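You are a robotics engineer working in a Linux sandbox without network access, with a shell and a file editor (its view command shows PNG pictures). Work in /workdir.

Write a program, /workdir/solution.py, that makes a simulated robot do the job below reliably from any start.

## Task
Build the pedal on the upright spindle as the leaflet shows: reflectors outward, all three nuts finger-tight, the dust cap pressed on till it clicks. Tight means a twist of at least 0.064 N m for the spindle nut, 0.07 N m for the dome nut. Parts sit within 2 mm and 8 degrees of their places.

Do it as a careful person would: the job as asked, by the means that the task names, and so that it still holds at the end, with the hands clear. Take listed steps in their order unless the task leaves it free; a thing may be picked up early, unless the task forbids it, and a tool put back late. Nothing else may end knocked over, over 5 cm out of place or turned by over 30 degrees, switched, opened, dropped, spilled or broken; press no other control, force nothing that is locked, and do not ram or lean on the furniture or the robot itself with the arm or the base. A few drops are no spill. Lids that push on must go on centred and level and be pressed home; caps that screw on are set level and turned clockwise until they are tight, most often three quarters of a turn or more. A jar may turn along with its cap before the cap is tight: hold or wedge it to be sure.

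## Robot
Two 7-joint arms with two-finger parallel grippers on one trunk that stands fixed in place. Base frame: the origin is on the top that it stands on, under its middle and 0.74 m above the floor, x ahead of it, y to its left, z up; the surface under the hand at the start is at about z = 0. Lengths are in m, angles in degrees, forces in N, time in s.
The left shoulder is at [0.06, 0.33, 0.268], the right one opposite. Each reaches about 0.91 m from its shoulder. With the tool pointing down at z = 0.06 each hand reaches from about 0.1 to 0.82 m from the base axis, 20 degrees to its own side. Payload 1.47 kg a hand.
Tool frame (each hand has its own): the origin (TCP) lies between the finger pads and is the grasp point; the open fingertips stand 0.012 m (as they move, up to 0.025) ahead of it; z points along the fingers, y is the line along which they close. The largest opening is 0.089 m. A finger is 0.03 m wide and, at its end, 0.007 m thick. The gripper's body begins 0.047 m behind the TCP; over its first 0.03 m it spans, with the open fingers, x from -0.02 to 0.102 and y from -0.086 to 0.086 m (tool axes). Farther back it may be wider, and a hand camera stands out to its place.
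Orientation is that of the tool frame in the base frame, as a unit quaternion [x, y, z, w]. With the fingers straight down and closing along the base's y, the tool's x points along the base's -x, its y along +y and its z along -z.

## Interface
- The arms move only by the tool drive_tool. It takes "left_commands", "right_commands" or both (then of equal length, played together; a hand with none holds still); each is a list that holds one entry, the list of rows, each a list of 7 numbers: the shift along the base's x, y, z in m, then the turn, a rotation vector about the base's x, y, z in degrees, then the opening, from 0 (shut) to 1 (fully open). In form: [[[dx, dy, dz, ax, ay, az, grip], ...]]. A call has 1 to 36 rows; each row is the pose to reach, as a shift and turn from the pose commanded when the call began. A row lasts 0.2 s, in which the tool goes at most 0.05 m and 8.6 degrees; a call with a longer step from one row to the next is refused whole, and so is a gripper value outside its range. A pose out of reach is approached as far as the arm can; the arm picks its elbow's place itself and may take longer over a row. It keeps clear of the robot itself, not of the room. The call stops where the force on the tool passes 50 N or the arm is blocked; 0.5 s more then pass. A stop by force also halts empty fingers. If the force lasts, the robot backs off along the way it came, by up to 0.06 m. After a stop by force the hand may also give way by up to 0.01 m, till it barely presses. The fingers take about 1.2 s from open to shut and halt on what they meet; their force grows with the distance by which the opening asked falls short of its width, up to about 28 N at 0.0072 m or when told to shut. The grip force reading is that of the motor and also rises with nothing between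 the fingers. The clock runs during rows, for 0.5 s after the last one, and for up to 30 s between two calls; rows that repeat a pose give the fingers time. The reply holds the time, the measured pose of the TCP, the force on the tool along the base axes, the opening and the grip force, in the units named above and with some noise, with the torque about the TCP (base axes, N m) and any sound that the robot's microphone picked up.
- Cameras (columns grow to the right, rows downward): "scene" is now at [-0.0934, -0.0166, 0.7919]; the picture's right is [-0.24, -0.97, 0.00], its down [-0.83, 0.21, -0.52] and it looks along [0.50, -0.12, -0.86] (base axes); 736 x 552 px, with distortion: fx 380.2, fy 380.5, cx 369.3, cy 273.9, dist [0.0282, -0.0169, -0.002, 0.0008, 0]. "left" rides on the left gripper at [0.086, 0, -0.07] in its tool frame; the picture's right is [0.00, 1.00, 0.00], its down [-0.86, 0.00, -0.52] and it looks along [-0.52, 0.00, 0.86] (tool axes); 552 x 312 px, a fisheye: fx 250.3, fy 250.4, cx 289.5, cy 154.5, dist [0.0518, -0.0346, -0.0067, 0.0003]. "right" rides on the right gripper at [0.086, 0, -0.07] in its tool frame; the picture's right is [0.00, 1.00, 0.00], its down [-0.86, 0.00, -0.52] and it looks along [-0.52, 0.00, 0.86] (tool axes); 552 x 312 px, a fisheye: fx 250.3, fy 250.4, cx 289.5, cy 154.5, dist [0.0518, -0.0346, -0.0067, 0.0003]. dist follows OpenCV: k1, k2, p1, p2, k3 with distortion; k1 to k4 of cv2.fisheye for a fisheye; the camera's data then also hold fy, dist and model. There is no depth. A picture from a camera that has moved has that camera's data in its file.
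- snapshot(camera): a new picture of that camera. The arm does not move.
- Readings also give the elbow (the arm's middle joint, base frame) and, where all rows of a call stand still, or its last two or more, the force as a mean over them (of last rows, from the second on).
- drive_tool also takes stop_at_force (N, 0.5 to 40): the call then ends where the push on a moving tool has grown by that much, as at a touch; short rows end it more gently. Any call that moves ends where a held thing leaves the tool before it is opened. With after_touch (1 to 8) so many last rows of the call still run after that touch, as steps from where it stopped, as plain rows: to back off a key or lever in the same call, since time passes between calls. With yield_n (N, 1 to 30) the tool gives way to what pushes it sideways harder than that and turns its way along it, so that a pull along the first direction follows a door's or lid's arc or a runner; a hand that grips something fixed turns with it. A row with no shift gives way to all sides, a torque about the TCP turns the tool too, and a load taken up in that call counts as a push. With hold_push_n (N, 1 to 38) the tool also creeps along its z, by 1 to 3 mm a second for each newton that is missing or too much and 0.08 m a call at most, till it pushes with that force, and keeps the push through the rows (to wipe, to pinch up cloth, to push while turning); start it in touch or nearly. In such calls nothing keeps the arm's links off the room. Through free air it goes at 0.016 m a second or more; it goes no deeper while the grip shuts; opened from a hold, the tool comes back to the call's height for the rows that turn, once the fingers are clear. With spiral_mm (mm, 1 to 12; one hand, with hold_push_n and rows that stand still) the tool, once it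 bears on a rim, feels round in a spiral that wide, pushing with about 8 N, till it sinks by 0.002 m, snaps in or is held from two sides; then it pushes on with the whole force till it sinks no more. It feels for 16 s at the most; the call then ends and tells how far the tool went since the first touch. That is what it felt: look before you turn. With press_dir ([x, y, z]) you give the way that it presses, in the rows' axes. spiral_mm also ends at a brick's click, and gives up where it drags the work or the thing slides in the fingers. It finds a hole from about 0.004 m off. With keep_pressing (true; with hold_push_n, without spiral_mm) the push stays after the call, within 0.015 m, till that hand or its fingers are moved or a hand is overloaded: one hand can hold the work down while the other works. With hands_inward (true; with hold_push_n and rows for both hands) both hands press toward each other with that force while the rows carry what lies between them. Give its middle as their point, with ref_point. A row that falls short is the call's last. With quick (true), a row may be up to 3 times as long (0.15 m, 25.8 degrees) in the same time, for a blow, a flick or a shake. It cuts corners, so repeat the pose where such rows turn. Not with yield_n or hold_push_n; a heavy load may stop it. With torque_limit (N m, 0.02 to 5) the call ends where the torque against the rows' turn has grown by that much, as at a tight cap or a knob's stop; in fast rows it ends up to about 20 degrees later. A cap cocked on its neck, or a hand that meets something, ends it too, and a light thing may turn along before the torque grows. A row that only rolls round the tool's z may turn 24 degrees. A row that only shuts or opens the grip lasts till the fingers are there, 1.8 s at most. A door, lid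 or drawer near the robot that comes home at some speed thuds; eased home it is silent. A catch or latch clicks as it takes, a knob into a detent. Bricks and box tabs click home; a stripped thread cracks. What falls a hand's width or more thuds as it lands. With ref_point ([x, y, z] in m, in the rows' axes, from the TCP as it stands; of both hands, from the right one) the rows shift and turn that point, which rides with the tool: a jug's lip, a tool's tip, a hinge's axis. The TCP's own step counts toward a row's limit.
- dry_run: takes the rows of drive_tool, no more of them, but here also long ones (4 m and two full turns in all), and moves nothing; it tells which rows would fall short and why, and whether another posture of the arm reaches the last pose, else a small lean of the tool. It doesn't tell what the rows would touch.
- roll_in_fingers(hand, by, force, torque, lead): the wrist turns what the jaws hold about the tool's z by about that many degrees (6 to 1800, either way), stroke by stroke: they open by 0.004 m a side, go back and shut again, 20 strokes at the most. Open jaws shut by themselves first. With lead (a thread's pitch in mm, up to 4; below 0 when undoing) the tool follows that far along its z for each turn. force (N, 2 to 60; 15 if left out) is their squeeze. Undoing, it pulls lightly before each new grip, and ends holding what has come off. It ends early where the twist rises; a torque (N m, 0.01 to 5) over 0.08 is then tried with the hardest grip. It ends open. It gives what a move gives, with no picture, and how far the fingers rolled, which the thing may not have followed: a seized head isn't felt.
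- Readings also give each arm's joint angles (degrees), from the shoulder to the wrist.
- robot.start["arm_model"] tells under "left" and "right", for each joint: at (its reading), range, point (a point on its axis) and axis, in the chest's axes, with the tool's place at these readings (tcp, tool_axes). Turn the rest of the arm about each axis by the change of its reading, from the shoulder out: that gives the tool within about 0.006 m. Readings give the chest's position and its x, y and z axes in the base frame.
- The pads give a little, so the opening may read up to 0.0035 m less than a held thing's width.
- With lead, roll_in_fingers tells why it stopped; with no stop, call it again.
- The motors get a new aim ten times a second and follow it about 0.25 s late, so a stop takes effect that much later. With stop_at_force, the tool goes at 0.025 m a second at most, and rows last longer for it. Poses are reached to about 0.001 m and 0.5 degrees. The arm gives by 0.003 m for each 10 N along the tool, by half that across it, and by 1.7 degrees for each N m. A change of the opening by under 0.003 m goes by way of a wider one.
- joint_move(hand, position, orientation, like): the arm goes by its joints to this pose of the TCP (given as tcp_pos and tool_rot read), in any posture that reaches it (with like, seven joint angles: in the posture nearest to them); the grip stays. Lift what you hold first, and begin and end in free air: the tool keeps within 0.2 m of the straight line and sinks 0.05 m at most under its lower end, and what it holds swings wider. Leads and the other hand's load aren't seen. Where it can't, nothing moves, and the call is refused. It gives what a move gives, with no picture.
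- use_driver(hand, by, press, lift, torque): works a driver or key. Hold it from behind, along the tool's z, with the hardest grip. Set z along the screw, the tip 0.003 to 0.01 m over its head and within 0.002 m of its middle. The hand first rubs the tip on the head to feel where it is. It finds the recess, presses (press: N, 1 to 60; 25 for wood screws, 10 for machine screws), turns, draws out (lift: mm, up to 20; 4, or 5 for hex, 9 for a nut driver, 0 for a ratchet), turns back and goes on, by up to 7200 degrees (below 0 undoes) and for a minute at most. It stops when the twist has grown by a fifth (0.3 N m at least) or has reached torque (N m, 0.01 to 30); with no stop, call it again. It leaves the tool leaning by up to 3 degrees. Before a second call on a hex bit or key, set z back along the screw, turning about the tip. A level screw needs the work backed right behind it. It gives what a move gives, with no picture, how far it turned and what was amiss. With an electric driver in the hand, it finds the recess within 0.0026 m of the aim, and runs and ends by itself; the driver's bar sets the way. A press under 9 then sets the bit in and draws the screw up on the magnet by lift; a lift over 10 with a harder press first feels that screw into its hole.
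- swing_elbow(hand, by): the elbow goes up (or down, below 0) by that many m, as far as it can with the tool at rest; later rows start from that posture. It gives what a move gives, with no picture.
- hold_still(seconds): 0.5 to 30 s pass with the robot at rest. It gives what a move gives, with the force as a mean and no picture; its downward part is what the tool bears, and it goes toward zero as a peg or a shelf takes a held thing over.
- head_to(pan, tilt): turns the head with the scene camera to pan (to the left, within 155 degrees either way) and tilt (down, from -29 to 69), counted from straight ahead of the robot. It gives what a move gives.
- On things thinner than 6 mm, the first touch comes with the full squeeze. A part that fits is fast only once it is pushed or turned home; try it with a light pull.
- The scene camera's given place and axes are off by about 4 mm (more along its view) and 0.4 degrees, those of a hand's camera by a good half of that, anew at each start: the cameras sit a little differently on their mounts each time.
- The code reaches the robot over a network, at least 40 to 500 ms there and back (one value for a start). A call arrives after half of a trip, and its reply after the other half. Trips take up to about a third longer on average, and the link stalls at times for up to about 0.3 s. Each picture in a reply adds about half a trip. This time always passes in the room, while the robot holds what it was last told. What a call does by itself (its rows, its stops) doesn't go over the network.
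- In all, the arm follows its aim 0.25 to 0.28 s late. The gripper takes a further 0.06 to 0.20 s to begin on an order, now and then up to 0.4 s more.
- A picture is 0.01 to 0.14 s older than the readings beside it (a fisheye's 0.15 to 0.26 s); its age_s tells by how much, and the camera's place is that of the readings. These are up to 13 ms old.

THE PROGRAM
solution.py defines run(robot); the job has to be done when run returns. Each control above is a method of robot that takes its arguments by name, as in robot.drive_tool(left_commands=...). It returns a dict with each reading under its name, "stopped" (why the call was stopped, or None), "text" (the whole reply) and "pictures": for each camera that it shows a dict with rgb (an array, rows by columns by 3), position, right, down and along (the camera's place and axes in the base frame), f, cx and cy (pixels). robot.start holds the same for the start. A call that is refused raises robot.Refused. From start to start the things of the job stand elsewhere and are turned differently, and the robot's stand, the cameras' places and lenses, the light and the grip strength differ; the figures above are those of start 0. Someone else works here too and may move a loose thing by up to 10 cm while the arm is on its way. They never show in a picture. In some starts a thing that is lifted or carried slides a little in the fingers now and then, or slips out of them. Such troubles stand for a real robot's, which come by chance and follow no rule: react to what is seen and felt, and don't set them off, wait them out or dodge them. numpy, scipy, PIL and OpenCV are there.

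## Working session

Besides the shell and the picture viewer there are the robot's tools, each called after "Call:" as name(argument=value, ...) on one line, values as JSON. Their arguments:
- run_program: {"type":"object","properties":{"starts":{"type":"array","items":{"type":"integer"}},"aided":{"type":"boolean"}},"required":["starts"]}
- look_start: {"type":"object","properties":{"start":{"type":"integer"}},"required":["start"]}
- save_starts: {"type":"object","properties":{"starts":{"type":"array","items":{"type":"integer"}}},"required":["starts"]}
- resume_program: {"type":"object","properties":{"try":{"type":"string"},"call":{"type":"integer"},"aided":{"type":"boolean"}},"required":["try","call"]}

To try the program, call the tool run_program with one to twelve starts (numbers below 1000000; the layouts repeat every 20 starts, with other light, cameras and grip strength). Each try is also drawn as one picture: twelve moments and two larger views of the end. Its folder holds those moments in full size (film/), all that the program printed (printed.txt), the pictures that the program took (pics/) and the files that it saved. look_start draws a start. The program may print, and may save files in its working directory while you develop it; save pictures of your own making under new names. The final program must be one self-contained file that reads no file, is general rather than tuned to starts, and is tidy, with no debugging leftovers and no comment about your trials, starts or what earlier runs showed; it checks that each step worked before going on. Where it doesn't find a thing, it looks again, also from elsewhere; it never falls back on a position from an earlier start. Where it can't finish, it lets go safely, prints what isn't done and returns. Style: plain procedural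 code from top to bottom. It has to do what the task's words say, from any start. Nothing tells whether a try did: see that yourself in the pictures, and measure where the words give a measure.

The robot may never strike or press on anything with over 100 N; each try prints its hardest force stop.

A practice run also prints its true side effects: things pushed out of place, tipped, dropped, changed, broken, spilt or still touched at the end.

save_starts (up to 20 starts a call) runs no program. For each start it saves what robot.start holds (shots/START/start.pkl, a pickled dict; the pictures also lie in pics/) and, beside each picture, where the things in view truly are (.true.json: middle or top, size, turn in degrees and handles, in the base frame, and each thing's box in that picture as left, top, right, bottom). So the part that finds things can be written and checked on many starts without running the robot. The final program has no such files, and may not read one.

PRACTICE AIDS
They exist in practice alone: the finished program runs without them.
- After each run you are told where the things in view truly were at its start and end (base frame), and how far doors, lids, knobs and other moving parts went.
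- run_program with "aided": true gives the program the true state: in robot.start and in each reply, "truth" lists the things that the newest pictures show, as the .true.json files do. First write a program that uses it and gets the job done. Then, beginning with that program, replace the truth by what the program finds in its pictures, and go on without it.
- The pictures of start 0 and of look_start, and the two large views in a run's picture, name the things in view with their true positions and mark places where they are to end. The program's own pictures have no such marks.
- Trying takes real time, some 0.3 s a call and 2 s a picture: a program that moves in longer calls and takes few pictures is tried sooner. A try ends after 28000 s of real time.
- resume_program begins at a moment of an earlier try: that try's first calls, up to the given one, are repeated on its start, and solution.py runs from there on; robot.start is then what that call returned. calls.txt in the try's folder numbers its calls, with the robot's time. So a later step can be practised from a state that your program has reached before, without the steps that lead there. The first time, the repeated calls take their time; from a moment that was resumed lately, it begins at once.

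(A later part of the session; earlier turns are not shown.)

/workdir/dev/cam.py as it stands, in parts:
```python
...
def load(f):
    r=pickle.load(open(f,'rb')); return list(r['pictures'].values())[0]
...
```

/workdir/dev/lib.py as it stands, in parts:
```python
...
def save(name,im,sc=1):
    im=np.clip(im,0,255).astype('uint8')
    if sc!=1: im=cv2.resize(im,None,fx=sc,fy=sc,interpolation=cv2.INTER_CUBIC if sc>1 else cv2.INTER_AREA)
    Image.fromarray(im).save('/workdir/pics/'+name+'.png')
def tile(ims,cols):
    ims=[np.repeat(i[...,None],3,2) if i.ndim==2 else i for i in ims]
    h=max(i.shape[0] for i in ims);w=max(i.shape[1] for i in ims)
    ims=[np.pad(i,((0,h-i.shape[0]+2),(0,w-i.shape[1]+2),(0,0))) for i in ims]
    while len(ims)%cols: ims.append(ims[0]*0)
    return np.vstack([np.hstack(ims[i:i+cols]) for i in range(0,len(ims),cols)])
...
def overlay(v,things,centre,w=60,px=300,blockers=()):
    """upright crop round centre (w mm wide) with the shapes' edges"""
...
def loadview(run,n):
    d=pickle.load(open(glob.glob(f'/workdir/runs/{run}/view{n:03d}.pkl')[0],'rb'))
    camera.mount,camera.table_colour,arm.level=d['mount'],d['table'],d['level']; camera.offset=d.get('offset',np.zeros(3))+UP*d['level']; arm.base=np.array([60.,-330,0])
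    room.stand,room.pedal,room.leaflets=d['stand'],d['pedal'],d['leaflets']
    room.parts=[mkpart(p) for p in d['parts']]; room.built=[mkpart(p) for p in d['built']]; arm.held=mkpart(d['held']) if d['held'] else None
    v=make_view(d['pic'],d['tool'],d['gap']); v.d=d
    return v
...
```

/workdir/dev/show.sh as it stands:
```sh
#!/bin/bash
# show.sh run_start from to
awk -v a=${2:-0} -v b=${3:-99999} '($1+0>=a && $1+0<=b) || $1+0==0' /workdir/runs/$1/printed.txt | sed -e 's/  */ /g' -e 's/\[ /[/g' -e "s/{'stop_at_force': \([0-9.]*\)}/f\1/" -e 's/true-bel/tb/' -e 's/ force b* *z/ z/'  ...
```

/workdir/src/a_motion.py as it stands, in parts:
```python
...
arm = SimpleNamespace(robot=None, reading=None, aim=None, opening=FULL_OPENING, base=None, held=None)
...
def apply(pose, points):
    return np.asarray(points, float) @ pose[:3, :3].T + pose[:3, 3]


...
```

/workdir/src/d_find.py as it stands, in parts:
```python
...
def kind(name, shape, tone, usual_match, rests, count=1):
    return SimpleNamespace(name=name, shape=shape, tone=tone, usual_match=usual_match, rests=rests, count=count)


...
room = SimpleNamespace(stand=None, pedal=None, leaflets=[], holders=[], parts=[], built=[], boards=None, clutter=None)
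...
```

```bash
cd /workdir; dev/show.sh 020_start0 480 9999 210 | grep -v "dry:" | head -150
```

```text
 539.3 > roll_in_fingers {'by': 1800, 'lead': 1.25, 'force': 15, 'torque': 0.12} {'fingers rolled': 1190.0, 'strokes': 7} z 149.2 F [-0.9, 0.4, 0.3] T [0.0, -0.02, -0.01] gap 21.3 
 599.2 > roll_in_fingers {'by': 1800, 'lead': 1.25, 'force': 15, 'torque': 0.12} {'fingers rolled': 940.0, 'strokes': 6} z 146.9 F [0.0, -0.7, -0.2] T [0.03, -0.01, 0.0] gap 21.3 
 619.0 > roll_in_fingers {'by': 1800, 'lead': 1.25, 'force': 15, 'torque': 0.12} the twist at the wrist rose to the torque asked for {'fingers rolled': 11.0, 'strokes': 2} z 147.3 F [-0.1, -0.1, 0.7] T [-0.02, 
 626.6 seat view 67 spindle nut pedal 88.1 [-0.6 -0.7] match 0.82 raised 0.1 off [0.6 -0.2 0.1] yaw 25.0 tb [0.3 -0. 0.1] yaw -98.0 tilt 0
 626.6 fit_tread
 637.8 close tread views 69 [452.8 -128.1 31. ] yaw 159 match 1.15 tb [0.2 0.1 -0. ] yaw 159.0 tilt 0
 637.8 grip yaw -201 lean -0 point [0. 0. 13.8] roll 49 clear [6, 6]
 655.5 held view 73 0.61 d [-0.2 0.1 -0.2] rot [-0.1 0. 0.1] foot [452.3 -128.2 20.4] tb [-0.3 0.1 -0.4] yaw 159.0 tilt 0
 655.5 picked gap 24.2 lean [-0. 0.] foot [452.3 -128.2 20.4] tb [-0.3 0.1 -0.4] yaw 159.0 tilt 0
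 660.2 held view 74 0.61 d [-0.1 0.1 -0.1] rot [-0.1 0. 0.1] foot [347.6 -102.6 154.1] tb [0.4 -0.5 -0.1] yaw 88.0 tilt 0
 662.6 held view 75 0.50 d [0. 0. -0.1] rot [-0. 0.1 0. ] foot [347.6 -103. 126.5] tb [0.4 -0.1 -0.5] yaw 88.0 tilt 0
 668.3 in True [0.4 -0.4 -4.9] foot [348.8 -101.9 112.6] tb [0.4 -0. 0.4] yaw 88.0 tilt 0
 669.6 > f5 row 4 z 175.1 F [-0.5, -0.1, 0.7] T [-0.01, -0.02, 0.04] gap 24.2 foot [349.2 -101.6 109.7] tb [-0. -0.3 0.3] yaw 88.0 tilt 1
 678.2 slid foot [348.6 -101.8 46.8] tb [0.4 -0.2 0.2] yaw 88.0 tilt 0
 687.6 seat view 76 tread pedal 88.4 [-0.4 -0.8] match 0.94 raised 0.1 off [-0.3 -0.3 0.1] yaw 0.2 tb [0.2 0.1 -0.5] yaw 89.0 tilt 0
 687.6 fit_tread
 702.1 close tread views 78 [486.2 -225.2 31. ] yaw -56 match 0.98 tb [-0.2 0.2 -0. ] yaw -55.0 tilt 0
 702.1 grip yaw -56 lean -0 point [0. 0. 13.8] roll -110 clear [6, 5]
 718.6 held view 82 0.55 d [-0.2 -0.1 -0.2] rot [0.1 -0.1 -0.6] foot [486. -226.9 76.3] tb [-0. -0.1 -0.3] yaw -55.0 tilt 0
 718.6 picked gap 24.5 lean [-0. -0.] foot [486. -226.9 76.3] tb [-0. -0.1 -0.3] yaw -55.0 tilt 0
 722.2 held view 83 0.62 d [-0.2 -0.4 -0.2] rot [0.2 -0.1 -0.4] foot [347.8 -160.4 152.6] tb [0.2 0.3 -0.6] yaw -91.0 tilt 0
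 724.5 held view 84 0.61 d [0.4 0.2 0.1] rot [-0.1 0.3 0.2] foot [348.2 -159.3 125.3] tb [-0.2 0.4 -0.3] yaw -92.0 tilt 0
 728.9 > f2 row 8 z 183.1 F [-0.3, 0.7, 0.1] T [-0.02, -0.01, 0.01] gap 24.5 foot [347.6 -158.1 118. ] tb [-0.6 0.2 -0. ] yaw -92.0 tilt 0
 732.7 > f2 row 8 z 182.6 F [0.5, 0.5, -0.3] T [0.01, 0.01, -0.01] gap 23.8 foot [347.2 -158.6 117.5] tb [-0.2 0.7 -0.5] yaw -92.0 tilt 0
 737.9 in True [0.6 0.5 -4.1] foot [347.4 -159.2 113.4] tb [-0.3 -0.1 -0.4] yaw -92.0 tilt 1
 744.5 slid foot [347.2 -160.2 46.6] tb [-0.1 -0.1 0.4] yaw -92.0 tilt 1
 753.8 seat view 85 tread pedal 88.7 [-0.3 -0.7] match 0.98 raised -0.4 off [0.6 0. -0.4] yaw -1.0 tb [-0.1 0.3 -0.3] yaw -92.0 tilt 0
 753.8 fit_reflector
 765.3 seat view 88 tread pedal 88.7 [-0. -0.7] match 0.85 raised -0.5 off [-0.2 -0.1 -0.5] yaw 0.9 tb [0.3 -0.2 0. ] yaw 89.0 tilt 0
 777.3 close reflector views 90 [347.4 -223.3 40.5] yaw 3 match 1.13 tb [-0.4 0.3 0.5] yaw 3.0 tilt 0
 777.3 grip yaw -87 lean 0 point [0. 0. 18.] roll -72 clear [6, 6]
 791.5 held view 94 0.48 d [-0.1 -0.1 -0. ] rot [0. -0. 0.1] foot [345.8 -224.2 38. ] tb [0.2 0.1 0.5] yaw 2.0 tilt 0
 791.5 picked gap 2.9 lean [0.4 0. ] foot [345.8 -224.2 38. ] tb [0.2 0.1 0.5] yaw 2.0 tilt 0
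 796.5 held view 95 0.69 d [0. 0.2 -0. ] rot [-0.1 0. 0.1] foot [349.7 -91.9 152.5] tb [-0.7 -0.1 -0. ] yaw 89.0 tilt 0
 799.0 held view 96 0.64 d [-0.1 -0.1 -0. ] rot [0. -0.1 -0.2] foot [349.1 -93.8 115.9] tb [-0.2 -0.2 0.6] yaw 90.0 tilt 0
 804.7 in True [0.5 -0.2 -4.4] foot [349.3 -93.5 103.5] tb [-0.2 -0.4 -0. ] yaw 89.0 tilt 0
 809.9 slid foot [349. -93.3 72.3] tb [0.1 0.4 0.2] yaw 89.0 tilt 0
 818.6 seat view 97 reflector pedal 88.9 [0. -0.9] match 0.86 raised -1.0 off [0. 0. -1.] yaw 1.5 tb [-0.5 0.2 -0. ] yaw 87.0 tilt 0
 818.6 fit_reflector
 829.3 seat view 100 tread pedal 88.4 [-0.1 -0.9] match 0.91 raised -0.2 off [0.2 0.1 -0.2] yaw -0.6 tb [-0.1 -0. -0.3] yaw -92.0 tilt 0
 843.4 close reflector views 102 [349.2 -287.1 40.5] yaw 3 match 1.29 tb [-0.2 0.1 0.5] yaw 3.0 tilt 0
 843.4 grip yaw -267 lean -0 point [0. 0. 18.] roll 76 clear [6, 6]
 856.7 held view 106 0.58 d [-0. 0.1 -0. ] rot [-0. -0. 0.2] foot [350. -287.3 38.8] tb [-0.2 0.3 -0.3] yaw 3.0 tilt 0
 856.7 picked gap 2.9 lean [0.1 0.5] foot [350. -287.3 38.8] tb [-0.2 0.3 -0.3] yaw 3.0 tilt 0
 861.8 held view 107 0.69 d [-0. 0.1 -0. ] rot [-0.1 -0. -0. ] foot [346.8 -168.1 153.3] tb [0.3 0.1 0.2] yaw 88.0 tilt 0
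 864.3 held view 108 0.63 d [-0.1 -0.2 -0. ] rot [0.1 -0.1 -0.2] foot [347.4 -168.8 115.3] tb [-0.4 -0.2 0.2] yaw 88.0 tilt 0
 868.5 > f2 row 7 z 179.9 F [0.0, -0.7, 0.6] T [-0.04, 0.0, -0.01] gap 2.9 foot [347.9 -168.1 108. ] tb [0.1 0.1 -0.5] yaw 88.0 tilt 0
 871.9 > f2 row 6 z 179.5 F [0.0, 0.5, 0.6] T [0.02, -0.02, 0.0] gap 2.9 foot [346.9 -167.9 107.6] tb [0.1 -0.1 -0.1] yaw 88.0 tilt 0
 876.0 > f2 row 10 z 179.5 F [0.3, -0.4, -0.3] T [-0.01, -0.02, 0.01] gap 2.9 foot [346.6 -167.9 107.6] tb [0.1 -0. -0.1] yaw 88.0 tilt 0
 880.2 > f2 row 10 z 179.5 F [-1.2, -0.2, 0.2] T [-0.02, 0.03, -0.02] gap 2.9 foot [347.7 -168.1 107.6] tb [0.3 0.1 -0.1] yaw 88.0 tilt 0
 884.0 > f2 row 7 z 179.8 F [0.2, 0.4, 0.7] T [-0.03, 0.02, 0.0] gap 2.9 foot [346.9 -167.9 107.9] tb [0.1 -0.1 -0.4] yaw 87.0 tilt 0
 888.0 > f2 row 9 z 179.5 F [0.0, -0.7, 1.6] T [-0.04, -0.01, 0.0] gap 2.9 foot [347.6 -168.4 107.6] tb [0.4 0.4 -0.1] yaw 88.0 tilt 0
 892.1 > f2 row 9 z 179.5 F [0.8, -0.2, 0.9] T [0.0, -0.01, -0.01] gap 2.9 foot [347.1 -168.1 107.6] tb [-0.1 0.1 -0.1] yaw 88.0 tilt 0
 897.3 in True [-0.8 0. -4.5] foot [346.1 -168.4 103.8] tb [-0.2 0.5 -0.3] yaw 88.0 tilt 0
 901.7 slid foot [346.3 -168.8 72.9] tb [0.6 -0.1 0.6] yaw 88.0 tilt 0
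 910.6 seat view 109 reflector pedal 88.7 [0.1 -1. ] match 1.19 raised 0.0 off [1.2 0.4 0. ] yaw 0.3 tb [-0.5 0.4 -0.9] yaw 87.0 tilt 0
 910.6 fit_end_plate
 923.3 close end plate views 111 [293.6 -257.8 19.3] yaw 93 match 0.97 tb [0.4 -0.2 -0.3] yaw -87.0 tilt 0
 923.3 grip yaw -267 lean 0 point [0. 0. 19.8] roll 96 clear [6, 6]
 937.5 held view 115 0.64 d [-0.1 -0.1 0. ] rot [0. -0.1 0. ] foot [293. -258.5 49.6] tb [0. -0.5 0.2] yaw -87.0 tilt 0
 937.5 picked gap 28.9 lean [-0. -0.] foot [293. -258.5 49.6] tb [0. -0.5 0.2] yaw -87.0 tilt 0
 941.3 held view 116 0.56 d [0.1 0.2 0.1] rot [-0. 0.1 -0.1] foot [348.8 -131. 153.5] tb [0.2 -0. 0.2] yaw -91.0 tilt 0
 943.6 held view 117 0.61 d [-0.2 0. -0.1] rot [-0. 0.1 0. ] foot [348.2 -131.3 128.3] tb [-0.2 -0.7 0.5] yaw -92.0 tilt 1
 947.3 > f2 row 5 z 143.4 F [-1.1, 0.6, 0.3] T [0.04, 0.0, -0.04] gap 28.9 foot [348.8 -130.1 119.8] tb [0.1 -0.9 -0. ] yaw -92.0 tilt 0
 950.6 > f2 row 6 z 143.6 F [0.8, 0.0, 0.6] T [-0.01, -0.01, -0.01] gap 28.9 foot [348.3 -129.7 120. ] tb [-0.3 -0.3 -0.2] yaw -91.0 tilt 0
 954.3 > f2 row 7 z 143.6 F [0.6, -0.9, 0.6] T [0.06, 0.01, 0.01] gap 28.9 foot [348.3 -130.8 120. ] tb [-0.3 -0.2 -0.2] yaw -92.0 tilt 1
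 960.3 in True [-0.3 -0.1 -5.7] foot [347.8 -130.9 113.8] tb [0.2 -0.1 -0. ] yaw -91.0 tilt 0
 963.7 slid foot [348.4 -129.5 109.3] tb [-0.4 -0.5 0.5] yaw -91.0 tilt 0
 973.2 seat view 118 end plate pedal 90.8 [-1.1 -1. ] match 0.82 raised 0.9 off [0.3 -1.8 0.9] yaw -1.9 tb [-0.6 -0.5 -0.6] yaw -91.0 tilt 2
 973.2 fit_dome_nut
 988.1 close dome nut views 120 [361.9 -358.7 6.5] yaw 36 match 1.03 tb [0.1 -0.3 0.5] yaw 98.0 tilt 0
 988.1 grip yaw -84 lean -0 point [-8. 0. 21.5] roll -99 clear [6, 6]
1003.6 held view 124 0.29 d [-0.2 -0.1 -0.2] rot [0. -0. -0.] foot [361.4 -359.8 21.5] tb [0.6 -0.1 -0.1] yaw 98.0 tilt 0
1003.6 picked gap 13.1 lean [-0. 0.] foot [361.4 -359.8 21.5] tb [0.6 -0.1 -0.1] yaw 98.0 tilt 0
1008.0 held view 125 0.36 d [-0.1 0. -0.1] rot [0. 0. 0.] foot [345.5 -102. 154.2] tb [0.5 0. -0.7] yaw 178.0 tilt 0
1010.3 held view 126 0.28 d [-0.1 0. -0.1] rot [0. 0. -0.] foot [346.1 -103.2 126. ] tb [-0.1 0.2 -0.5] yaw 178.0 tilt 0
1014.6 > f2.5 row 12 z 146.4 F [0.2, -1.0, 0.1] T [-0.01, -0.02, -0.01] gap 11.3 foot [345.8 -101.3 118.3] tb [0.2 0.3 -0.8] yaw 179.0 tilt 0
1018.2 > {'torque_limit': 0.12, 'hold_push_n': 2} z 145.9 F [0.4, -0.8, 0.8] T [-0.01, -0.03, 0.0] gap 11.3 
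1019.0 stroke 0 axis [346.5 -101.8 124.3] F [0.4, -0.8, 0.8] T [-0.01, -0.03, 0.0] gap 11.3 tb [-1.5 -0.2 -0.3] yaw 59.0 tilt 0 | barrel true-bel [1.4 0.8 0.3] yaw -92.0 tilt 1
1058.8 stroke 4 axis [346.5 -101.8 123.2] F [-0.4, 1.0, 0.4] T [-0.01, 0.0, -0.02] gap 0.1 tb [-66.5 43.8 -117.2] yaw 161.0 tilt 90 | barrel true-bel [1.4 -0.2 0.3] yaw -92.0 tilt 0
1098.4 stroke 8 axis [346.5 -101.8 122.1] F [0.0, -0.1, -0.2] T [0.0, 0.04, 0.0] gap 0.0 tb [-66.5 43.8 -116.1] yaw 161.0 tilt 90 | barrel true-bel [1.4 -0.2 0.3] yaw -92.0 tilt 0
1138.1 stroke 12 axis [346.5 -101.8 121. ] F [0.2, 0.0, 0.5] T [-0.01, 0.03, 0.0] gap 0.0 tb [-66.5 43.8 -115. ] yaw 161.0 tilt 90 | barrel true-bel [1.4 -0.2 0.3] yaw -92.0 tilt 0
1174.7 > {'torque_limit': 0.12} row 3 (right hand): the held thing left the tool; the commanded pose is now the measured o z 142.2 F [0.5, 0.7, 0.5] T [-0.02, 0.01, 0.01] gap 0.0 
1175.5 stroke 16 axis [346.5 -101.8 119.9] F [0.5, 0.7, 0.5] T [-0.02, 0.01, 0.01] gap 0.0 tb [-66.5 43.8 -113.9] yaw 161.0 tilt 90 | barrel true-bel [1.4 -0.2 0.3] yaw -91.0 tilt 0
1184.3 seat view 132 dome nut pedal 88.8 [0. -1.] match 0.31 raised 4.3 off [-0.7 -0.5 4.3] yaw 22.5 tb [-69.1 44.6 -115.8] yaw 161.0 tilt 90
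1184.3 fit_dome_nut
1196.2 close dome nut views 134 [501.5 -139. 6.5] yaw 16 match 1.20 tb [-0.5 0. 0.5] yaw -40.0 tilt 0
1196.2 grip yaw 16 lean 0 point [8. 0. 21.5] roll -165 clear [5, 6]
1209.6 held view 138 0.13 d [0. 0. 0.] rot [0. 0. 0.] foot [501. -139.1 23.7] tb [-0. 0.1 -0.2] yaw -40.0 tilt 0
1209.6 picked gap 13.0 lean [-0. 0.] foot [501. -139.1 23.7] tb [-0. 0.1 -0.2] yaw -40.0 tilt 0
1213.8 held view 139 0.46 d [-0. -0. -0.] rot [-0. 0. -0.] foot [347.8 -158. 152.5] tb [-0.8 0.1 0. ] yaw -87.0 tilt 0
1216.0 held view 140 0.38 d [-0.1 -0.1 -0.1] rot [0. 0. -0.1] foot [346.3 -159.9 126.4] tb [-0.3 -0.1 0. ] yaw -87.0 tilt 0
1220.5 > f2.5 row 13 z 141.7 F [-0.5, 1.6, -1.8] T [0.09, -0.01, -0.03] gap 13.0 foot [347.4 -160.6 115.3] tb [-0.4 0.6 0.1] yaw -88.0 tilt 0
1224.1 > {'torque_limit': 0.12, 'hold_push_n': 2} z 141.1 F [-0.1, 1.0, 0.4] T [-0.03, 0.0, -0.02] gap 13.0 
1224.9 stroke 0 axis [347.5 -159.8 121.3] F [-0.1, 1.0, 0.4] T [-0.03, 0.0, -0.02] gap 13.0 tb [0.5 -0.2 -0.3] yaw 153.0 tilt 0 | barrel true-bel [0.1 -0.1 0.3] yaw -91.0 tilt 1
1263.9 stroke 4 axis [347.5 -159.8 120.3] F [0.3, 1.2, 0.1] T [0.04, 0.02, 0.04] gap 12.8 tb [-0.5 -0.2 -0.3] yaw 32.0 tilt 0 | barrel true-bel [1.1 -0.1 0.3] yaw -93.0 tilt 0
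1306.3 stroke 8 axis [347.5 -159.8 119.2] F [-0.6, 1.3, 0.3] T [0.0, 0.03, -0.03] gap 12.6 tb [-0.5 -0.2 0.8] yaw -86.0 tilt 0 | barrel true-bel [0.1 -0.1 1.3] yaw -92.0 tilt 0
1345.9 stroke 12 axis [347.5 -159.8 118.1] F [0.3, 1.5, 0.5] T [0.09, -0.02, -0.01] gap 12.9 tb [-1.5 -0.2 -0.1] yaw 152.0 tilt 0 | barrel true-bel [0.1 -0.1 0.3] yaw -94.0 tilt 0
1387.6 stroke 16 axis [347.5 -159.8 117. ] F [0.5, 1.1, -0.2] T [0.07, 0.0, -0.04] gap 12.8 tb [0.5 -0.2 -0. ] yaw 32.0 tilt 1 | barrel true-bel [0.1 -0.1 0.3] yaw -91.0 tilt 1
1405.5 > {'torque_limit': 0.12} row 6 (right hand): the torque grew by the amount asked; the commanded pose is now the mea z 137.9 F [0.5, -1.0, -0.3] T [-0.05, -0.04, -0.02] gap 11.3 
1406.2 stroke 18 axis [347.5 -159.8 116.5] F [0.5, -1.0, -0.3] T [-0.05, -0.04, -0.02] gap 11.3 tb [-1.5 0.8 0.5] yaw -100.0 tilt 0 | barrel true-bel [0.1 0.9 0.3] yaw -95.0 tilt 0
1415.8 seat view 147 dome nut pedal 84.9 [0.1 -0.4] match 0.99 raised -0.4 off [0.3 0.2 -0.4] yaw 51.9 tb [0.3 0.5 -0.1] yaw -100.0 tilt 0
1415.8 fit_dust_cap
1428.3 close dust cap views 149 [239.5 -88.6 9.8] yaw 5 match 1.01 tb [0.5 -0.4 0.2] yaw 60.0 tilt 0
1428.3 grip yaw -250 lean -0 point [0. 0. 18.2] roll 82 clear [6, 6]
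1444.6 held view 153 0.57 d [-0.2 0.1 -0.2] rot [-0. -0.1 -0. ] foot [239.3 -88. 19.4] tb [-0.3 0. -0.1] yaw 60.0 tilt 0
1444.6 picked gap 25.2 lean [0. -0.] foot [239.3 -88. 19.4] tb [-0.3 0. -0.1] yaw 60.0 tilt 0
1448.1 held view 154 0.43 d [-0.1 0.1 -0.1] rot [-0. -0. -0.] foot [348. -133.1 152.5] tb [-0. 0.1 -0.2] yaw 35.0 tilt 0
1450.1 held view 155 0.35 d [-0. -0.1 0. ] rot [0. -0. 0.] foot [347.7 -130.8 137.9] tb [0.3 -0.2 -0.6] yaw 35.0 tilt 0
1456.6 > {} {'heard': 'snap'} z 146.4 F [-0.6, 0.0, 0.7] T [-0.01, -0.01, 0.04] gap 33.8 
1457.8 push_down
1469.4 > {'hold_push_n': 33} z 160.4 F [-11.4, -3.5, 30.7] T [-0.13, 0.26, 0.02] gap 0.1 
1470.8 TROUBLE the hand fell short
Not done: dust cap: the hand fell short.
1470.8 END real 1719 cpu 111
```

```bash
cd /workdir; for d in runs/015_* runs/016_* runs/018_* runs/020_*; do echo "$d $(stat -c %y $d/solution.py | cut -c12-19) $(stat -c %y $d/printed.txt | cut -c12-19) $(tail -1 $d/calls.txt | cut -c1-40)"; done; tail -12 runs/020_start0/calls.txt | cut -c1-250; dev/show.sh 020_start0 230 330 | head -20; dev/show.sh 020_start4 600 9999 330 | tail -12; python3 - <<'E'
import json
for t in json.load(open('/workdir/shots/0/pics/000_scene.true.json'))['things']: print({k:v for k,v in t.items() if k not in('box',)})
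E
```

```text
runs/015_start0 18:39:53 18:40:50 45 59.9 s snapshot
runs/015_start1 18:40:29 18:41:16 45 58.1 s snapshot
runs/015_start10 18:38:43 18:39:48 45 63.8 s snapshot
runs/015_start11 18:40:31 18:41:18 45 61.2 s snapshot
runs/015_start2 18:40:31 18:41:23 47 70.5 s snapshot
runs/015_start3 18:39:54 18:40:58 47 73.7 s snapshot
runs/015_start4 18:38:36 18:39:42 47 70.4 s snapshot
runs/015_start5 18:40:29 18:41:23 47 68.8 s snapshot
runs/015_start6 18:39:33 18:40:39 45 64.0 s snapshot
runs/015_start7 18:38:37 18:39:43 47 67.8 s snapshot
runs/015_start8 18:39:41 18:40:45 45 70.2 s snapshot
runs/015_start9 18:38:38 18:39:51 47 83.0 s snapshot
runs/016_start12 18:44:43 18:45:40 47 73.2 s snapshot
runs/016_start13 18:42:12 18:43:44 47 71.0 s snapshot
runs/016_start14 18:42:14 18:43:40 45 58.6 s snapshot
runs/016_start15 18:44:12 18:45:22 45 67.3 s snapshot
runs/016_start16 18:42:11 18:43:31 45 59.8 s snapshot
runs/016_start17 18:44:39 18:45:32 45 68.4 s snapshot
runs/016_start18 18:42:12 18:43:42 47 71.4 s snapshot
runs/016_start19 18:44:41 18:45:41 47 85.0 s snapshot
runs/018_start0 21:04:46 21:16:03 348 400.5 s snapshot
runs/018_start1 21:04:47 21:15:37 352 400.1 s snapshot
runs/018_start4 21:04:49 21:10:54 114 170.8 s drive_tool
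runs/018_start9 21:04:46 21:19:50 464 693.7 s snapshot
runs/020_start0 21:43:44 22:12:27 1021 1470.8 s drive_tool
runs/020_start1 21:43:40 21:54:26 615 630.6 s drive_tool
runs/020_start4 21:43:45 21:54:16 440 663.6 s dry_run
1010 1449.3 s drive_tool
1011 1450.1 s drive_tool
1012 1450.2 s snapshot
1013 1451.4 s drive_tool
1014 1455.6 s drive_tool
1015 1456.6 s drive_tool
1016 1457.8 s drive_tool
1017 1459.2 s drive_tool
1018 1460.6 s drive_tool
1019 1466.8 s drive_tool
1020 1469.4 s drive_tool
1021 1470.8 s drive_tool
 231.9 > f4 row 4 z 117.0 F [0.1, 0.9, -1.2] T [0.04, -0.01, 0.01] gap 20.9 foot [347.1 -129.1 41.5] tb [-0.1 -1. -0.2] yaw -90.0 tilt 1
 238.2 > f4 row 2 z 112.3 F [0.4, 0.7, 0.6] T [0.01, -0.06, -0.02] gap 20.9 foot [347.2 -129.5 36.8] tb [-0.3 -0.5 -0.5] yaw -90.0 tilt 0
 238.2 slid foot [347.2 -129.5 36.8] tb [-0.3 -0.5 -0.5] yaw -90.0 tilt 0
 255.6 seat view 37 barrel pedal 89.9 [-0.5 -0.7] match 1.24 raised 0.1 off [0. 0. 0.1] yaw 0.0 tb [-0.5 0.5 0.2] yaw -90.0 tilt 0
 255.6 fit_small_bearing
 267.0 close small bearing views 39 [285.9 -9.2 24.5] yaw -1 match 1.02 tb [0.1 0.2 0.5] yaw -90.0 tilt 0
 267.0 grip yaw -61 lean -0 point [0. 0. 21.9] roll -22 clear [6, 6]
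 277.9 held view 43 0.35 d [-0. -0. 0.] rot [0. -0. -0.] foot [285. -9.8 47.5] tb [-0. -0.2 -0. ] yaw -90.0 tilt 0
 277.9 picked gap 16.0 lean [-0. 0.] foot [285. -9.8 47.5] tb [-0. -0.2 -0. ] yaw -90.0 tilt 0
 281.6 held view 44 0.41 d [-0. 0.1 -0. ] rot [-0. 0. 0.] foot [347.4 -130.4 153.7] tb [-0.4 0.4 -0.2] yaw -112.0 tilt 0
 283.8 held view 45 0.40 d [-0.1 0.1 -0.1] rot [-0. -0. 0.] foot [347.4 -130.1 139.6] tb [-0.4 0.1 -0.1] yaw -113.0 tilt 0
 288.4 > f2 row 9 z 159.2 F [-0.7, -0.4, -0.4] T [-0.04, -0.01, 0.01] gap 16.0 foot [348.3 -128.1 131.3] tb [-0.3 0.1 0.2] yaw -113.0 tilt 0
 292.0 > f2 row 7 z 159.0 F [1.0, -1.4, 0.1] T [-0.02, 0.0, -0.02] gap 16.0 foot [348.4 -129. 131.1] tb [-0.4 -0. -0.6] yaw -112.0 tilt 0
 295.8 > f2 row 8 z 158.6 F [0.0, -0.5, -0.4] T [0.01, 0.0, 0.0] gap 16.0 foot [348.1 -129.4 130.7] tb [-0.1 0.4 -0.2] yaw -113.0 tilt 0
 299.2 > f2 row 6 z 158.6 F [-0.2, -0.1, 0.9] T [-0.03, 0.0, -0.02] gap 16.0 foot [348.2 -129.2 130.7] tb [-0.2 0.2 -0.2] yaw -112.0 tilt 0
 303.3 > f2 row 9 z 158.5 F [0.5, 0.1, 0.8] T [-0.03, -0.01, -0.02] gap 16.0 foot [347.7 -129.3 130.6] tb [-0.7 0.3 -0.1] yaw -113.0 tilt 0
 307.2 > f2 row 8 z 158.0 F [-0.7, -0.9, 0.2] T [0.01, 0.0, 0.01] gap 16.0 foot [348.6 -129.7 130.1] tb [-0.6 0.7 0.4] yaw -112.0 tilt 0
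 310.7 > f2 row 6 z 159.1 F [0.1, 0.0, 0.6] T [-0.02, 0.0, 0.02] gap 16.0 foot [347.9 -128.1 131.2] tb [0.1 0.1 0.3] yaw -113.0 tilt 0
 314.3 > f2 row 7 z 158.7 F [0.3, -1.1, 0.4] T [-0.01, 0.01, 0.0] gap 16.0 foot [347.9 -128.9 130.8] tb [0.1 -0.1 -0.3] yaw -113.0 tilt 0
 315.9 held view 46 0.34 d [0. 0. 0.] rot [0. 0. -0.] foot [347.9 -128.9 131.9] tb [0.1 -0.1 -0.4] yaw -113.0 tilt 0
 607.0 > roll_in_fingers {'by': 1800, 'lead': 1.25, 'force': 15, 'torque': 0.12} {'fingers rolled': 1080.0, 'strokes': 7} z 148.2 F [0.2, -1.2, 0.2] T [-0.02, 0.01, 0.03] gap 21.4 
 627.2 > roll_in_fingers {'by': 1800, 'lead': 1.25, 'force': 15, 'torque': 0.12} the twist at the wrist rose to the torque asked for {'fingers rolled': 11.0, 'strokes': 2} z 148.0 F [0.7, -0.8, -0.1] T [0.03, -0.02, 0.02] gap 20.3 
 634.6 seat view 75 spindle nut pedal 89.9 [0.2 0.4] match 0.78 raised 0.7 off [-0.1 0.1 0.7] yaw 14.1 tb [-0.4 -0.4 -0.5] yaw -105.0 tilt 0
 634.6 fit_tread
 646.0 close tread views 77 [252.1 -179.6 31. ] yaw -49 match 1.12 tb [-0.1 -0.4 0. ] yaw -49.0 tilt 0
 646.0 grip yaw -49 lean -0 point [0. 0. 13.8] roll -36 clear [6, 6]
 663.0 held view 81 0.58 d [0.4 -0.1 0.1] rot [-0. 0.3 0.3] foot [251.5 -180. 20.4] tb [-0.6 0.1 -0.4] yaw -49.0 tilt 0
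 663.0 picked gap 23.8 lean [0. -0.] foot [251.5 -180. 20.4] tb [-0.6 0.1 -0.4] yaw -49.0 tilt 0
 663.0 dry: row 26, 27, 28, 29 (row 26: joint 2, 7 at its end (1 is at the shoulder); short by 0.003 m and 28.0 degrees; another posture of th
 663.0 TROUBLE the hand can't bring the tread to its place
Not done: tread: the hand can't bring the tread to its place.
 663.0 END real 628 cpu 77
{'name': 'large bearing', 'centre': [0.286, 0.059, 0.025], 'size': [0.022, 0.022, 0.006], 'yaw': -90.0, 'tilt': 0, 'foot_top_z': [0.022, 0.028]}
{'name': 'pedal barrel', 'centre': [0.42, 0.025, 0.052], 'size': [0.086, 0.029, 0.083], 'yaw': -90.0, 'tilt': 0, 'foot_top_z': [0.01, 0.093]}
{'name': 'small bearing', 'centre': [0.286, -0.009, 0.025], 'size': [0.016, 0.016, 0.005], 'yaw': -90.0, 'tilt': 0, 'foot_top_z': [0.022, 0.027]}
{'name': 'brass washer', 'centre': [0.346, 0.059, 0.023], 'size': [0.015, 0.015, 0.002], 'yaw': -90.0, 'tilt': 0, 'foot_top_z': [0.022, 0.024]}
{'name': 'pedal end plate', 'centre': [0.295, -0.258, 0.019], 'size': [0.086, 0.029, 0.002], 'yaw': -87.0, 'tilt': 0, 'foot_top_z': [0.018, 0.021]}
{'name': 'rubber tread', 'centre': [0.486, -0.225, 0.031], 'size': [0.024, 0.024, 0.062], 'yaw': -55.0, 'tilt': 0, 'foot_top_z': [0.0, 0.062]}
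{'name': 'amber reflector', 'centre': [0.35, -0.287, 0.041], 'size': [0.003, 0.016, 0.061], 'yaw': 3.0, 'tilt': 0, 'foot_top_z': [0.01, 0.071]}
{'name': 'rubber tread', 'centre': [0.453, -0.128, 0.031], 'size': [0.024, 0.024, 0.062], 'yaw': 159.0, 'tilt': 0, 'foot_top_z': [0.0, 0.062]}
{'name': 'amber reflector', 'centre': [0.347, -0.223, 0.041], 'size': [0.003, 0.016, 0.061], 'yaw': 3.0, 'tilt': 0, 'foot_top_z': [0.01, 0.071]}
{'name': 'spindle nut', 'centre': [0.346, -0.009, 0.025], 'size': [0.013, 0.015, 0.006], 'yaw': -90.0, 'tilt': 0, 'foot_top_z': [0.022, 0.028]}
{'name': 'dust cap', 'centre': [0.24, -0.089, 0.01], 'size': [0.025, 0.025, 0.02], 'yaw': 60.0, 'tilt': 0, 'foot_top_z': [0.0, 0.02]}
{'name': 'dome nut', 'centre': [0.362, -0.359, 0.007], 'size': [0.011, 0.013, 0.013], 'yaw': 98.0, 'tilt': 0, 'foot_top_z': [0.0, 0.013]}
{'name': 'dome nut', 'centre': [0.501, -0.139, 0.007], 'size': [0.011, 0.013, 0.013], 'yaw': -40.0, 'tilt': 0, 'foot_top_z': [0.0, 0.013]}
{'name': 'spoke guard', 'centre': [0.451, 0.16, 0.077], 'size': [0.142, 0.142, 0.002], 'yaw': -90.0, 'tilt': 88, 'foot_top_z': [0.006, 0.148]}
{'name': 'shiny twenty-eight-tooth sprocket', 'centre': [0.403, 0.16, 0.065], 'size': [0.117, 0.117, 0.002], 'yaw': -90.0, 'tilt': 88, 'foot_top_z': [0.006, 0.123]}
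{'name': 'shiny sixteen-tooth sprocket', 'centre': [0.354, 0.16, 0.041], 'size': [0.069, 0.069, 0.002], 'yaw': -90.0, 'tilt': 88, 'foot_top_z': [0.006, 0.075]}
```

```bash
cd /workdir; export OMP_NUM_THREADS=1 OPENBLAS_NUM_THREADS=1; cat > dev/t22.py <<'E'
exec(open('/workdir/dev/lib.py').read())
ims=[]
for n in (134,135,136,139,140):
    v=loadview('020_start0',n)
    if arm.held: P=v.tool@arm.held.in_hand
    else: P=[p for p in room.parts if p.kind.name=='dome nut'][0].pose
    ims.append(overlay(v,[],apply(P,[0,0,6]),30,260))
for n in (118,119,125,126,141):
    v=loadview('020_start0',n)
    ims.append(overlay(v,[],apply(room.pedal,[0,0,112]),100,260))
for n in (47,48,49):
    v=loadview('020_start1',n)
    ims.append(overlay(v,[],apply(room.stand,[0,0,121]),40,260))
for n in (147,155):
    v=loadview('020_start0',n)
    ims.append(overlay(v,[],apply(room.pedal,[0,0,112]),100,260))
save('t',tile(ims,5))
E
python3 dev/t22.py
```

```text
(no output)
```

View /workdir/pics/t.png

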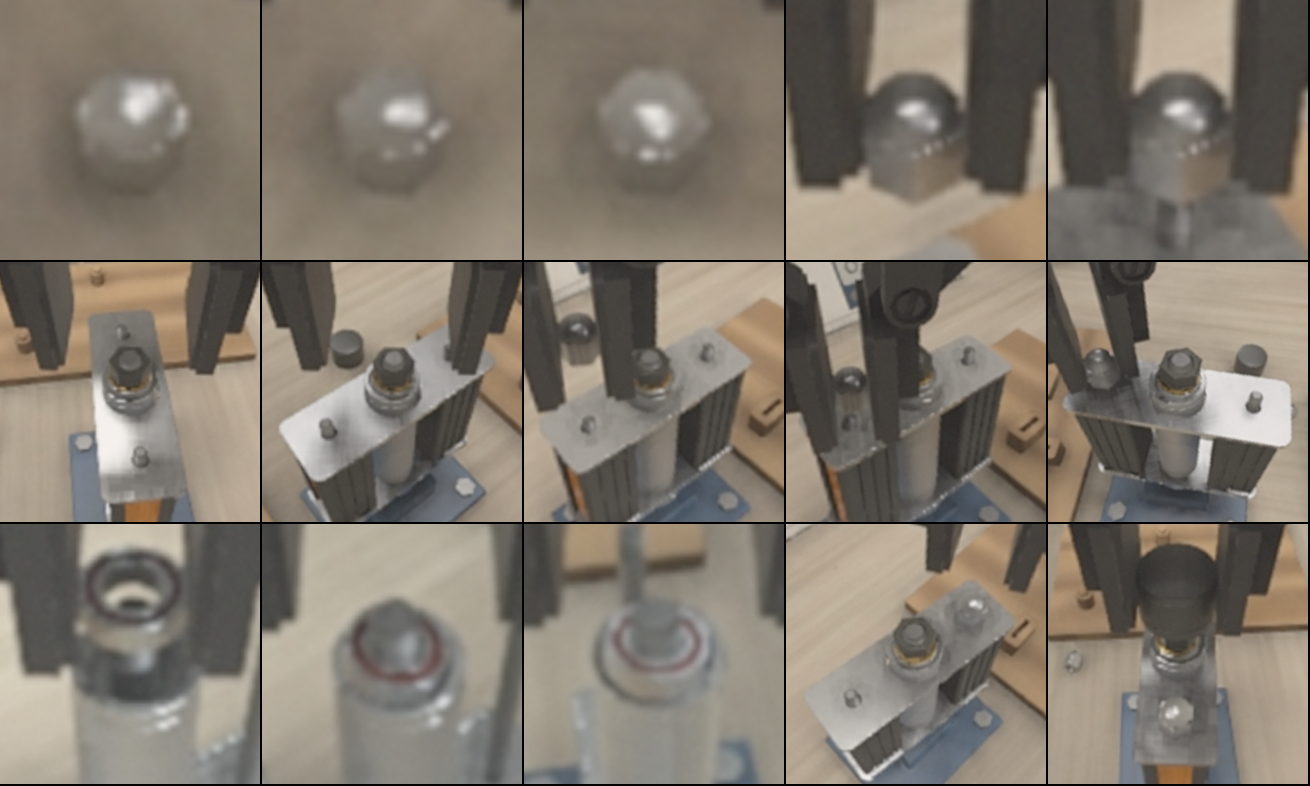

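```bash
cd /workdir; dev/show.sh 020_start0 316 480 150 | head -30; echo; for r in 020_start4 019_start0 019_start1 018_start0 018_start1 018_start9; do echo == $r; awk '/fit_small_bearing/{f=1} /fit_washer/{f=0} f' runs/$r/printed.txt | grep -v "close\|grip\|held view\|picked\|dry" | sed -e 's/  */ /g' -e 's/\[ /[/g' -e "s/{'stop_at_force': \([0-9.]*\)}/f\1/" -e 's/true-bel/tb/' -e 's/T \[[^]]*\]//' | cut -c1-150 | tail -9; done; head -c 600 runs/020_start4/printed.txt
```

```text
 318.6 > f2 row 5 z 159.1 F [0.0, -0.2, 0.3] T [0.02, -0.01, -0.02] gap 15.4 foot [348.8 -128.1 131.2] tb [-0.7 0.1 0.3] yaw -112.0 tilt 0
 322.5 > f2 row 8 z 159.2 F [0.1, -0.4, 1.3] T [0.01, 0.04, 0.01] gap 15.4 foot [346.8 -129. 131.3] tb [-0.8 -0. 0.2] yaw -112.0 tilt 0
 326.3 > f2 row 8 z 158.8 F [0.0, -0.2, -0.2] T [0.03, 0.01, -0.03] gap 15.4 foot [347.8 -129.4 130.9] tb [0.2 0.4 -0.4] yaw -113.0 tilt 0
 329.6 > f2 row 6 z 159.2 F [-0.3, -0.1, 1.5] T [0.02, -0.02, -0.01] gap 15.4 foot [348.6 -127.8 131.3] tb [-0.6 -0.2 0.2] yaw -113.0 tilt 0
 333.0 > f2 row 6 z 158.7 F [0.9, 0.0, 0.4] T [0.01, -0.04, -0.02] gap 15.4 foot [347.6 -129. 130.8] tb [-0.6 -0.1 -0.3] yaw -112.0 tilt 0
 336.9 > f2 row 8 z 158.8 F [-0.8, -1.0, 0.3] T [-0.06, -0.01, -0.01] gap 15.4 foot [348.7 -129.2 130.9] tb [-0.7 0.1 -0.4] yaw -112.0 tilt 0
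 340.5 > f2 row 7 z 159.1 F [0.6, -0.7, 0.0] T [0.01, 0.01, -0.02] gap 15.4 foot [347.6 -127.7 131.2] tb [-0.5 -0.3 0.3] yaw -113.0 tilt 0
 345.4 > f2 row 14 z 155.6 F [0.2, 0.3, -0.1] T [-0.03, 0.0, 0.02] gap 15.4 foot [347.5 -129.6 127.7] tb [0.5 0.5 -0.2] yaw -113.0 tilt 0
 345.4 in True [-0.5 0.3 -3.3] foot [347.5 -129.6 127.7] tb [0.5 0.5 -0.2] yaw -113.0 tilt 0
 348.9 slid foot [348.1 -129.5 121.8] tb [-0.1 0.5 -0.3] yaw -113.0 tilt 0
 351.1 > f2 row 4 z 149.2 F [0.6, -0.8, 0.6] T [-0.01, -0.05, 0.02] gap 15.4 foot [347.9 -129.7 121.3] tb [0.1 0.6 0.2] yaw -113.0 tilt 0
 353.8 > f2 row 2 z 149.2 F [-0.1, 0.1, -0.3] T [-0.01, 0.03, 0.0] gap 15.4 foot [347.9 -129.6 121.3] tb [0.1 0.6 0.2] yaw -113.0 tilt 0
 356.8 > f2 row 4 z 149.2 F [-0.8, -0.4, 0.5] T [0.02, -0.03, -0.01] gap 15.4 foot [347.9 -129.6 121.3] tb [0.1 0.6 0.2] yaw -113.0 tilt 0
 359.9 > f2 row 4 z 149.2 F [0.3, -0.9, 0.9] T [-0.06, 0.0, 0.04] gap 15.4 foot [348. -129.4 121.3] tb [0. 0.4 0.2] yaw -113.0 tilt 0
 363.1 > f2 row 5 z 149.1 F [0.4, -0.4, 0.7] T [-0.02, -0.03, -0.02] gap 15.4 foot [347.8 -129.6 121.2] tb [0.2 0.6 0.3] yaw -113.0 tilt 0
 365.8 > f2 row 2 z 149.1 F [0.1, -1.0, -0.6] T [0.0, -0.04, -0.01] gap 15.4 foot [348. -129.5 121.2] tb [-0. 0.5 0.3] yaw -113.0 tilt 0
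 366.6 in False [0.3 0.8 2.8] foot [348. -129.4 122.3] tb [-0. 0.4 -0.8] yaw -113.0 tilt 0
 375.5 seat view 47 small bearing pedal 89.9 [-0.4 -0.8] match 0.79 raised -0.4 off [0.5 -0.5 -0.4] yaw -0.1 tb [-0.1 0.1 4.4] yaw -112.0 tilt 9
 375.5 fit_washer
 387.3 close washer views 49 [345.9 58.8 22.9] yaw 3 match 1.28 tb [0.1 0.2 0.1] yaw -90.0 tilt 0
 387.3 grip yaw 3 lean -0 point [0. 0. 21.7] roll -89 clear [6, 6]
 399.0 held view 53 0.34 d [0.1 -0.1 0.1] rot [0. 0.1 -0. ] foot [345.1 58.3 48.4] tb [-0.1 -0.3 -0.3] yaw -90.0 tilt 0
 399.0 picked gap 15.1 lean [-0. -0.] foot [345.1 58.3 48.4] tb [-0.1 -0.3 -0.3] yaw -90.0 tilt 0
 403.0 held view 54 0.50 d [0.1 -0.1 0.1] rot [0. 0. -0.] foot [348.8 -130.4 152.4] tb [0.2 0.4 -0.3] yaw -107.0 tilt 0
 405.1 held view 55 0.54 d [-0. -0. -0.] rot [-0. -0. -0.] foot [348.3 -131. 137.4] tb [-0.3 0. -0.3] yaw -107.0 tilt 1
 410.7 in True [0.4 -0.3 -4.9] foot [348.4 -130.2 126.1] tb [-0.4 0.2 0. ] yaw -107.0 tilt 1
 413.3 > f4 row 4 z 148.9 F [-0.8, -0.8, 0.3] T [0.02, 0.02, 0.0] gap 15.1 foot [348.4 -130. 124.9] tb [-0.4 -0. 0.2] yaw -107.0 tilt 1
 413.3 slid foot [348.4 -130. 124.9] tb [-0.4 -0. 0.2] yaw -107.0 tilt 1
 421.9 seat view 56 washer pedal 90.0 [-0.6 -0.7] match 1.20 raised 3.1 off [0.1 -0.1 3.1] yaw -5.0 tb [0.6 0.5 0.3] yaw -106.0 tilt 10
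 421.9 push_down

== 020_start4
 360.9 slid foot [348.5 -179.7 122.2] tb [-0.5 0.7 0.3] yaw -110.0 tilt 0
 362.7 > f2 row 2 force b z 147.5 F [0.3, -0.5, -0.5]  gap 16.1 foot [348.3 -179.7 121. ] tb [-0.3 0.7 0.5] yaw -110.0 tilt 0
 366.0 > f2 row 5 force b z 147.5 F [-0.8, 0.5, 0.2]  gap 16.1 foot [348.2 -179.7 121. ] tb [-0.2 0.7 0.5] yaw -110.0 tilt 1
 368.9 > f2 row 3 force b z 147.5 F [-0.8, 0.4, 0.1]  gap 16.1 foot [348.3 -180.3 121. ] tb [-0.3 0.3 0.5] yaw -110.0 tilt 0
 372.1 > f2 row 5 force b z 147.5 F [0.3, -0.1, 0.1]  gap 16.1 foot [348.3 -179.8 121. ] tb [-0.3 0.8 0.5] yaw -110.0 tilt 0
 375.2 > f2 row 4 force b z 147.7 F [-0.5, -0.1, 0.5]  gap 16.1 foot [347.8 -179.7 121.2] tb [0.2 0.7 0.3] yaw -110.0 tilt 0
 378.1 > f2 row 3 force b z 147.6 F [-1.5, -0.1, 0.7]  gap 16.1 foot [348.3 -179.7 121.1] tb [0.7 -0.3 0.4] yaw -110.0 tilt 0
 378.9 in False [0.3 -0.3 2.8] foot [348.6 -180. 122.3] tb [0.4 0. 0.2] yaw -110.0 tilt 0
 387.5 seat view 57 small bearing pedal 89.8 [0.1 0.2] match 1.19 raised 0.4 off [0.6 -0.2 0.4] yaw -5.7 tb [-0.5 -0.9 -0.4] yaw -104.0 tilt 0
== 019_start0
== 019_start1
== 018_start0
 279.3 fit_small_bearing
 321.6 in [-0.1 -0.2 -4.3] foot [348. -130. 126.7] tb [0. 0. 0.8] yaw -109.0 tilt 1
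 324.6 slid foot [348.2 -130.2 118.4] tb [-0.2 0.2 0.1] yaw -109.0 tilt 1
 337.1 seat view 46 small bearing pedal 94.2 [-0.1 -0. ] match 1.00 raised -0.1 off [-0.8 -0.2 -0.1] yaw 0.8 tb [-0.1 0.6 0.1] yaw -111.0 tilt 0
== 018_start1
 252.2 fit_small_bearing
 295.0 in [-0.6 -0.8 -4.8] foot [347.9 -80. 126.2] tb [0.1 0. 0.3] yaw -107.0 tilt 0
 298.9 > f3 row 3 force b z 145.8 F [0.8, -0.4, 1.9]  gap 15.7 foot [348.3 -80.1 119.8] tb [-0.3 0.1 -0.3] yaw -107.0 tilt 0
 302.6 > f3 row 6 force b z 145.7 F [0.0, -0.5, 0.5]  gap 15.7 foot [348.7 -79.6 119.7] tb [-0.7 -0.4 -0.2] yaw -107.0 tilt 0
 306.6 > f3 row 6 force b z 145.8 F [-0.9, 0.1, 0.5]  gap 15.7 foot [348.5 -79.9 119.8] tb [-0.5 -0.1 -0.3] yaw -107.0 tilt 0
 308.5 slid foot [348.8 -79.7 120.8] tb [-0.8 -0.3 -0.3] yaw -107.0 tilt 0
 320.2 seat view 46 small bearing pedal 90.4 [-0.8 0. ] match 0.89 raised 4.4 off [0.8 -0.5 4.4] yaw 12.5 tb [-0.1 -1.6 -0.4] yaw -108.0 tilt 10
== 018_start9
 457.2 put_down 0.0
 465.3 > f2.5 row 9 force b z 29.3 F [-0.2, 0.1, 0.7]  gap 15.9 foot [196.7 -463.8 5.7] tb [0.3 -0.2 -0.2] yaw -149.0 tilt 2
 469.0 search
 565.6 > f2 row 8 force b z 157.2 F [0.4, 0.0, 0.2]  gap 15.5 foot [348.6 -379.5 130.8] tb [-0.6 0.5 -0.3] yaw -126.0 tilt 0
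 576.2 > f2 row 7 force b z 156.8 F [-0.8, -0.2, -0.7]  gap 15.5 foot [348.6 -380. 130.4] tb [0.4 -0. -0.9] yaw -126.0 tilt 0
 588.8 in [-0.2 -0. -4.9] foot [347.6 -379.9 126.1] tb [0.4 -0.1 -0.6] yaw -126.0 tilt 0
 593.1 > f3 row 9 force b z 145.2 F [0.2, -1.2, 0.8]  gap 15.5 foot [347.6 -379.9 118.8] tb [0.4 -0.1 -0.3] yaw -126.0 tilt 0
 593.1 slid foot [347.6 -379.9 118.8] tb [0.4 -0.1 -0.3] yaw -126.0 tilt 0
 609.1 seat view 64 small bearing pedal 90.2 [0.2 0. ] match 1.06 raised -0.0 off [0.2 -0.7 -0. ] yaw 0.2 tb [-0.7 -0.3 0. ] yaw -126.0 tilt 0
   3.6  survey
 112.1  mount [-0.9  0.  -5. ] offset [0.7 0.  0.2] stand [ 348.2 -179.9    0. ] leaflets 3 real 154 cpu 54
 112.1  end plate 227 -340 1.00; barrel 421 -196 1.10; tread 251 -179 0.96; tread 471 -416 0.91; dust cap 172 -103 1.06; reflector 279 -305 0.98; reflector 283 -369 0.89; small bearing 286 -58 1.08; large bearing 286 8 0.89; washer 347 7 0.87; spindle nut 346 -59 0.94; dome nut 186 -175 0.76; dome nut 319 -123 0.77
 153.0   close barrel views 21  [ 421.2 -196.3   41.7] yaw 88  match 1.12 true-bel [-0.2  0.3  0.3] yaw -92.0 tilt 0
 153.0   grip None
 153.0   grip yaw -92 le
```

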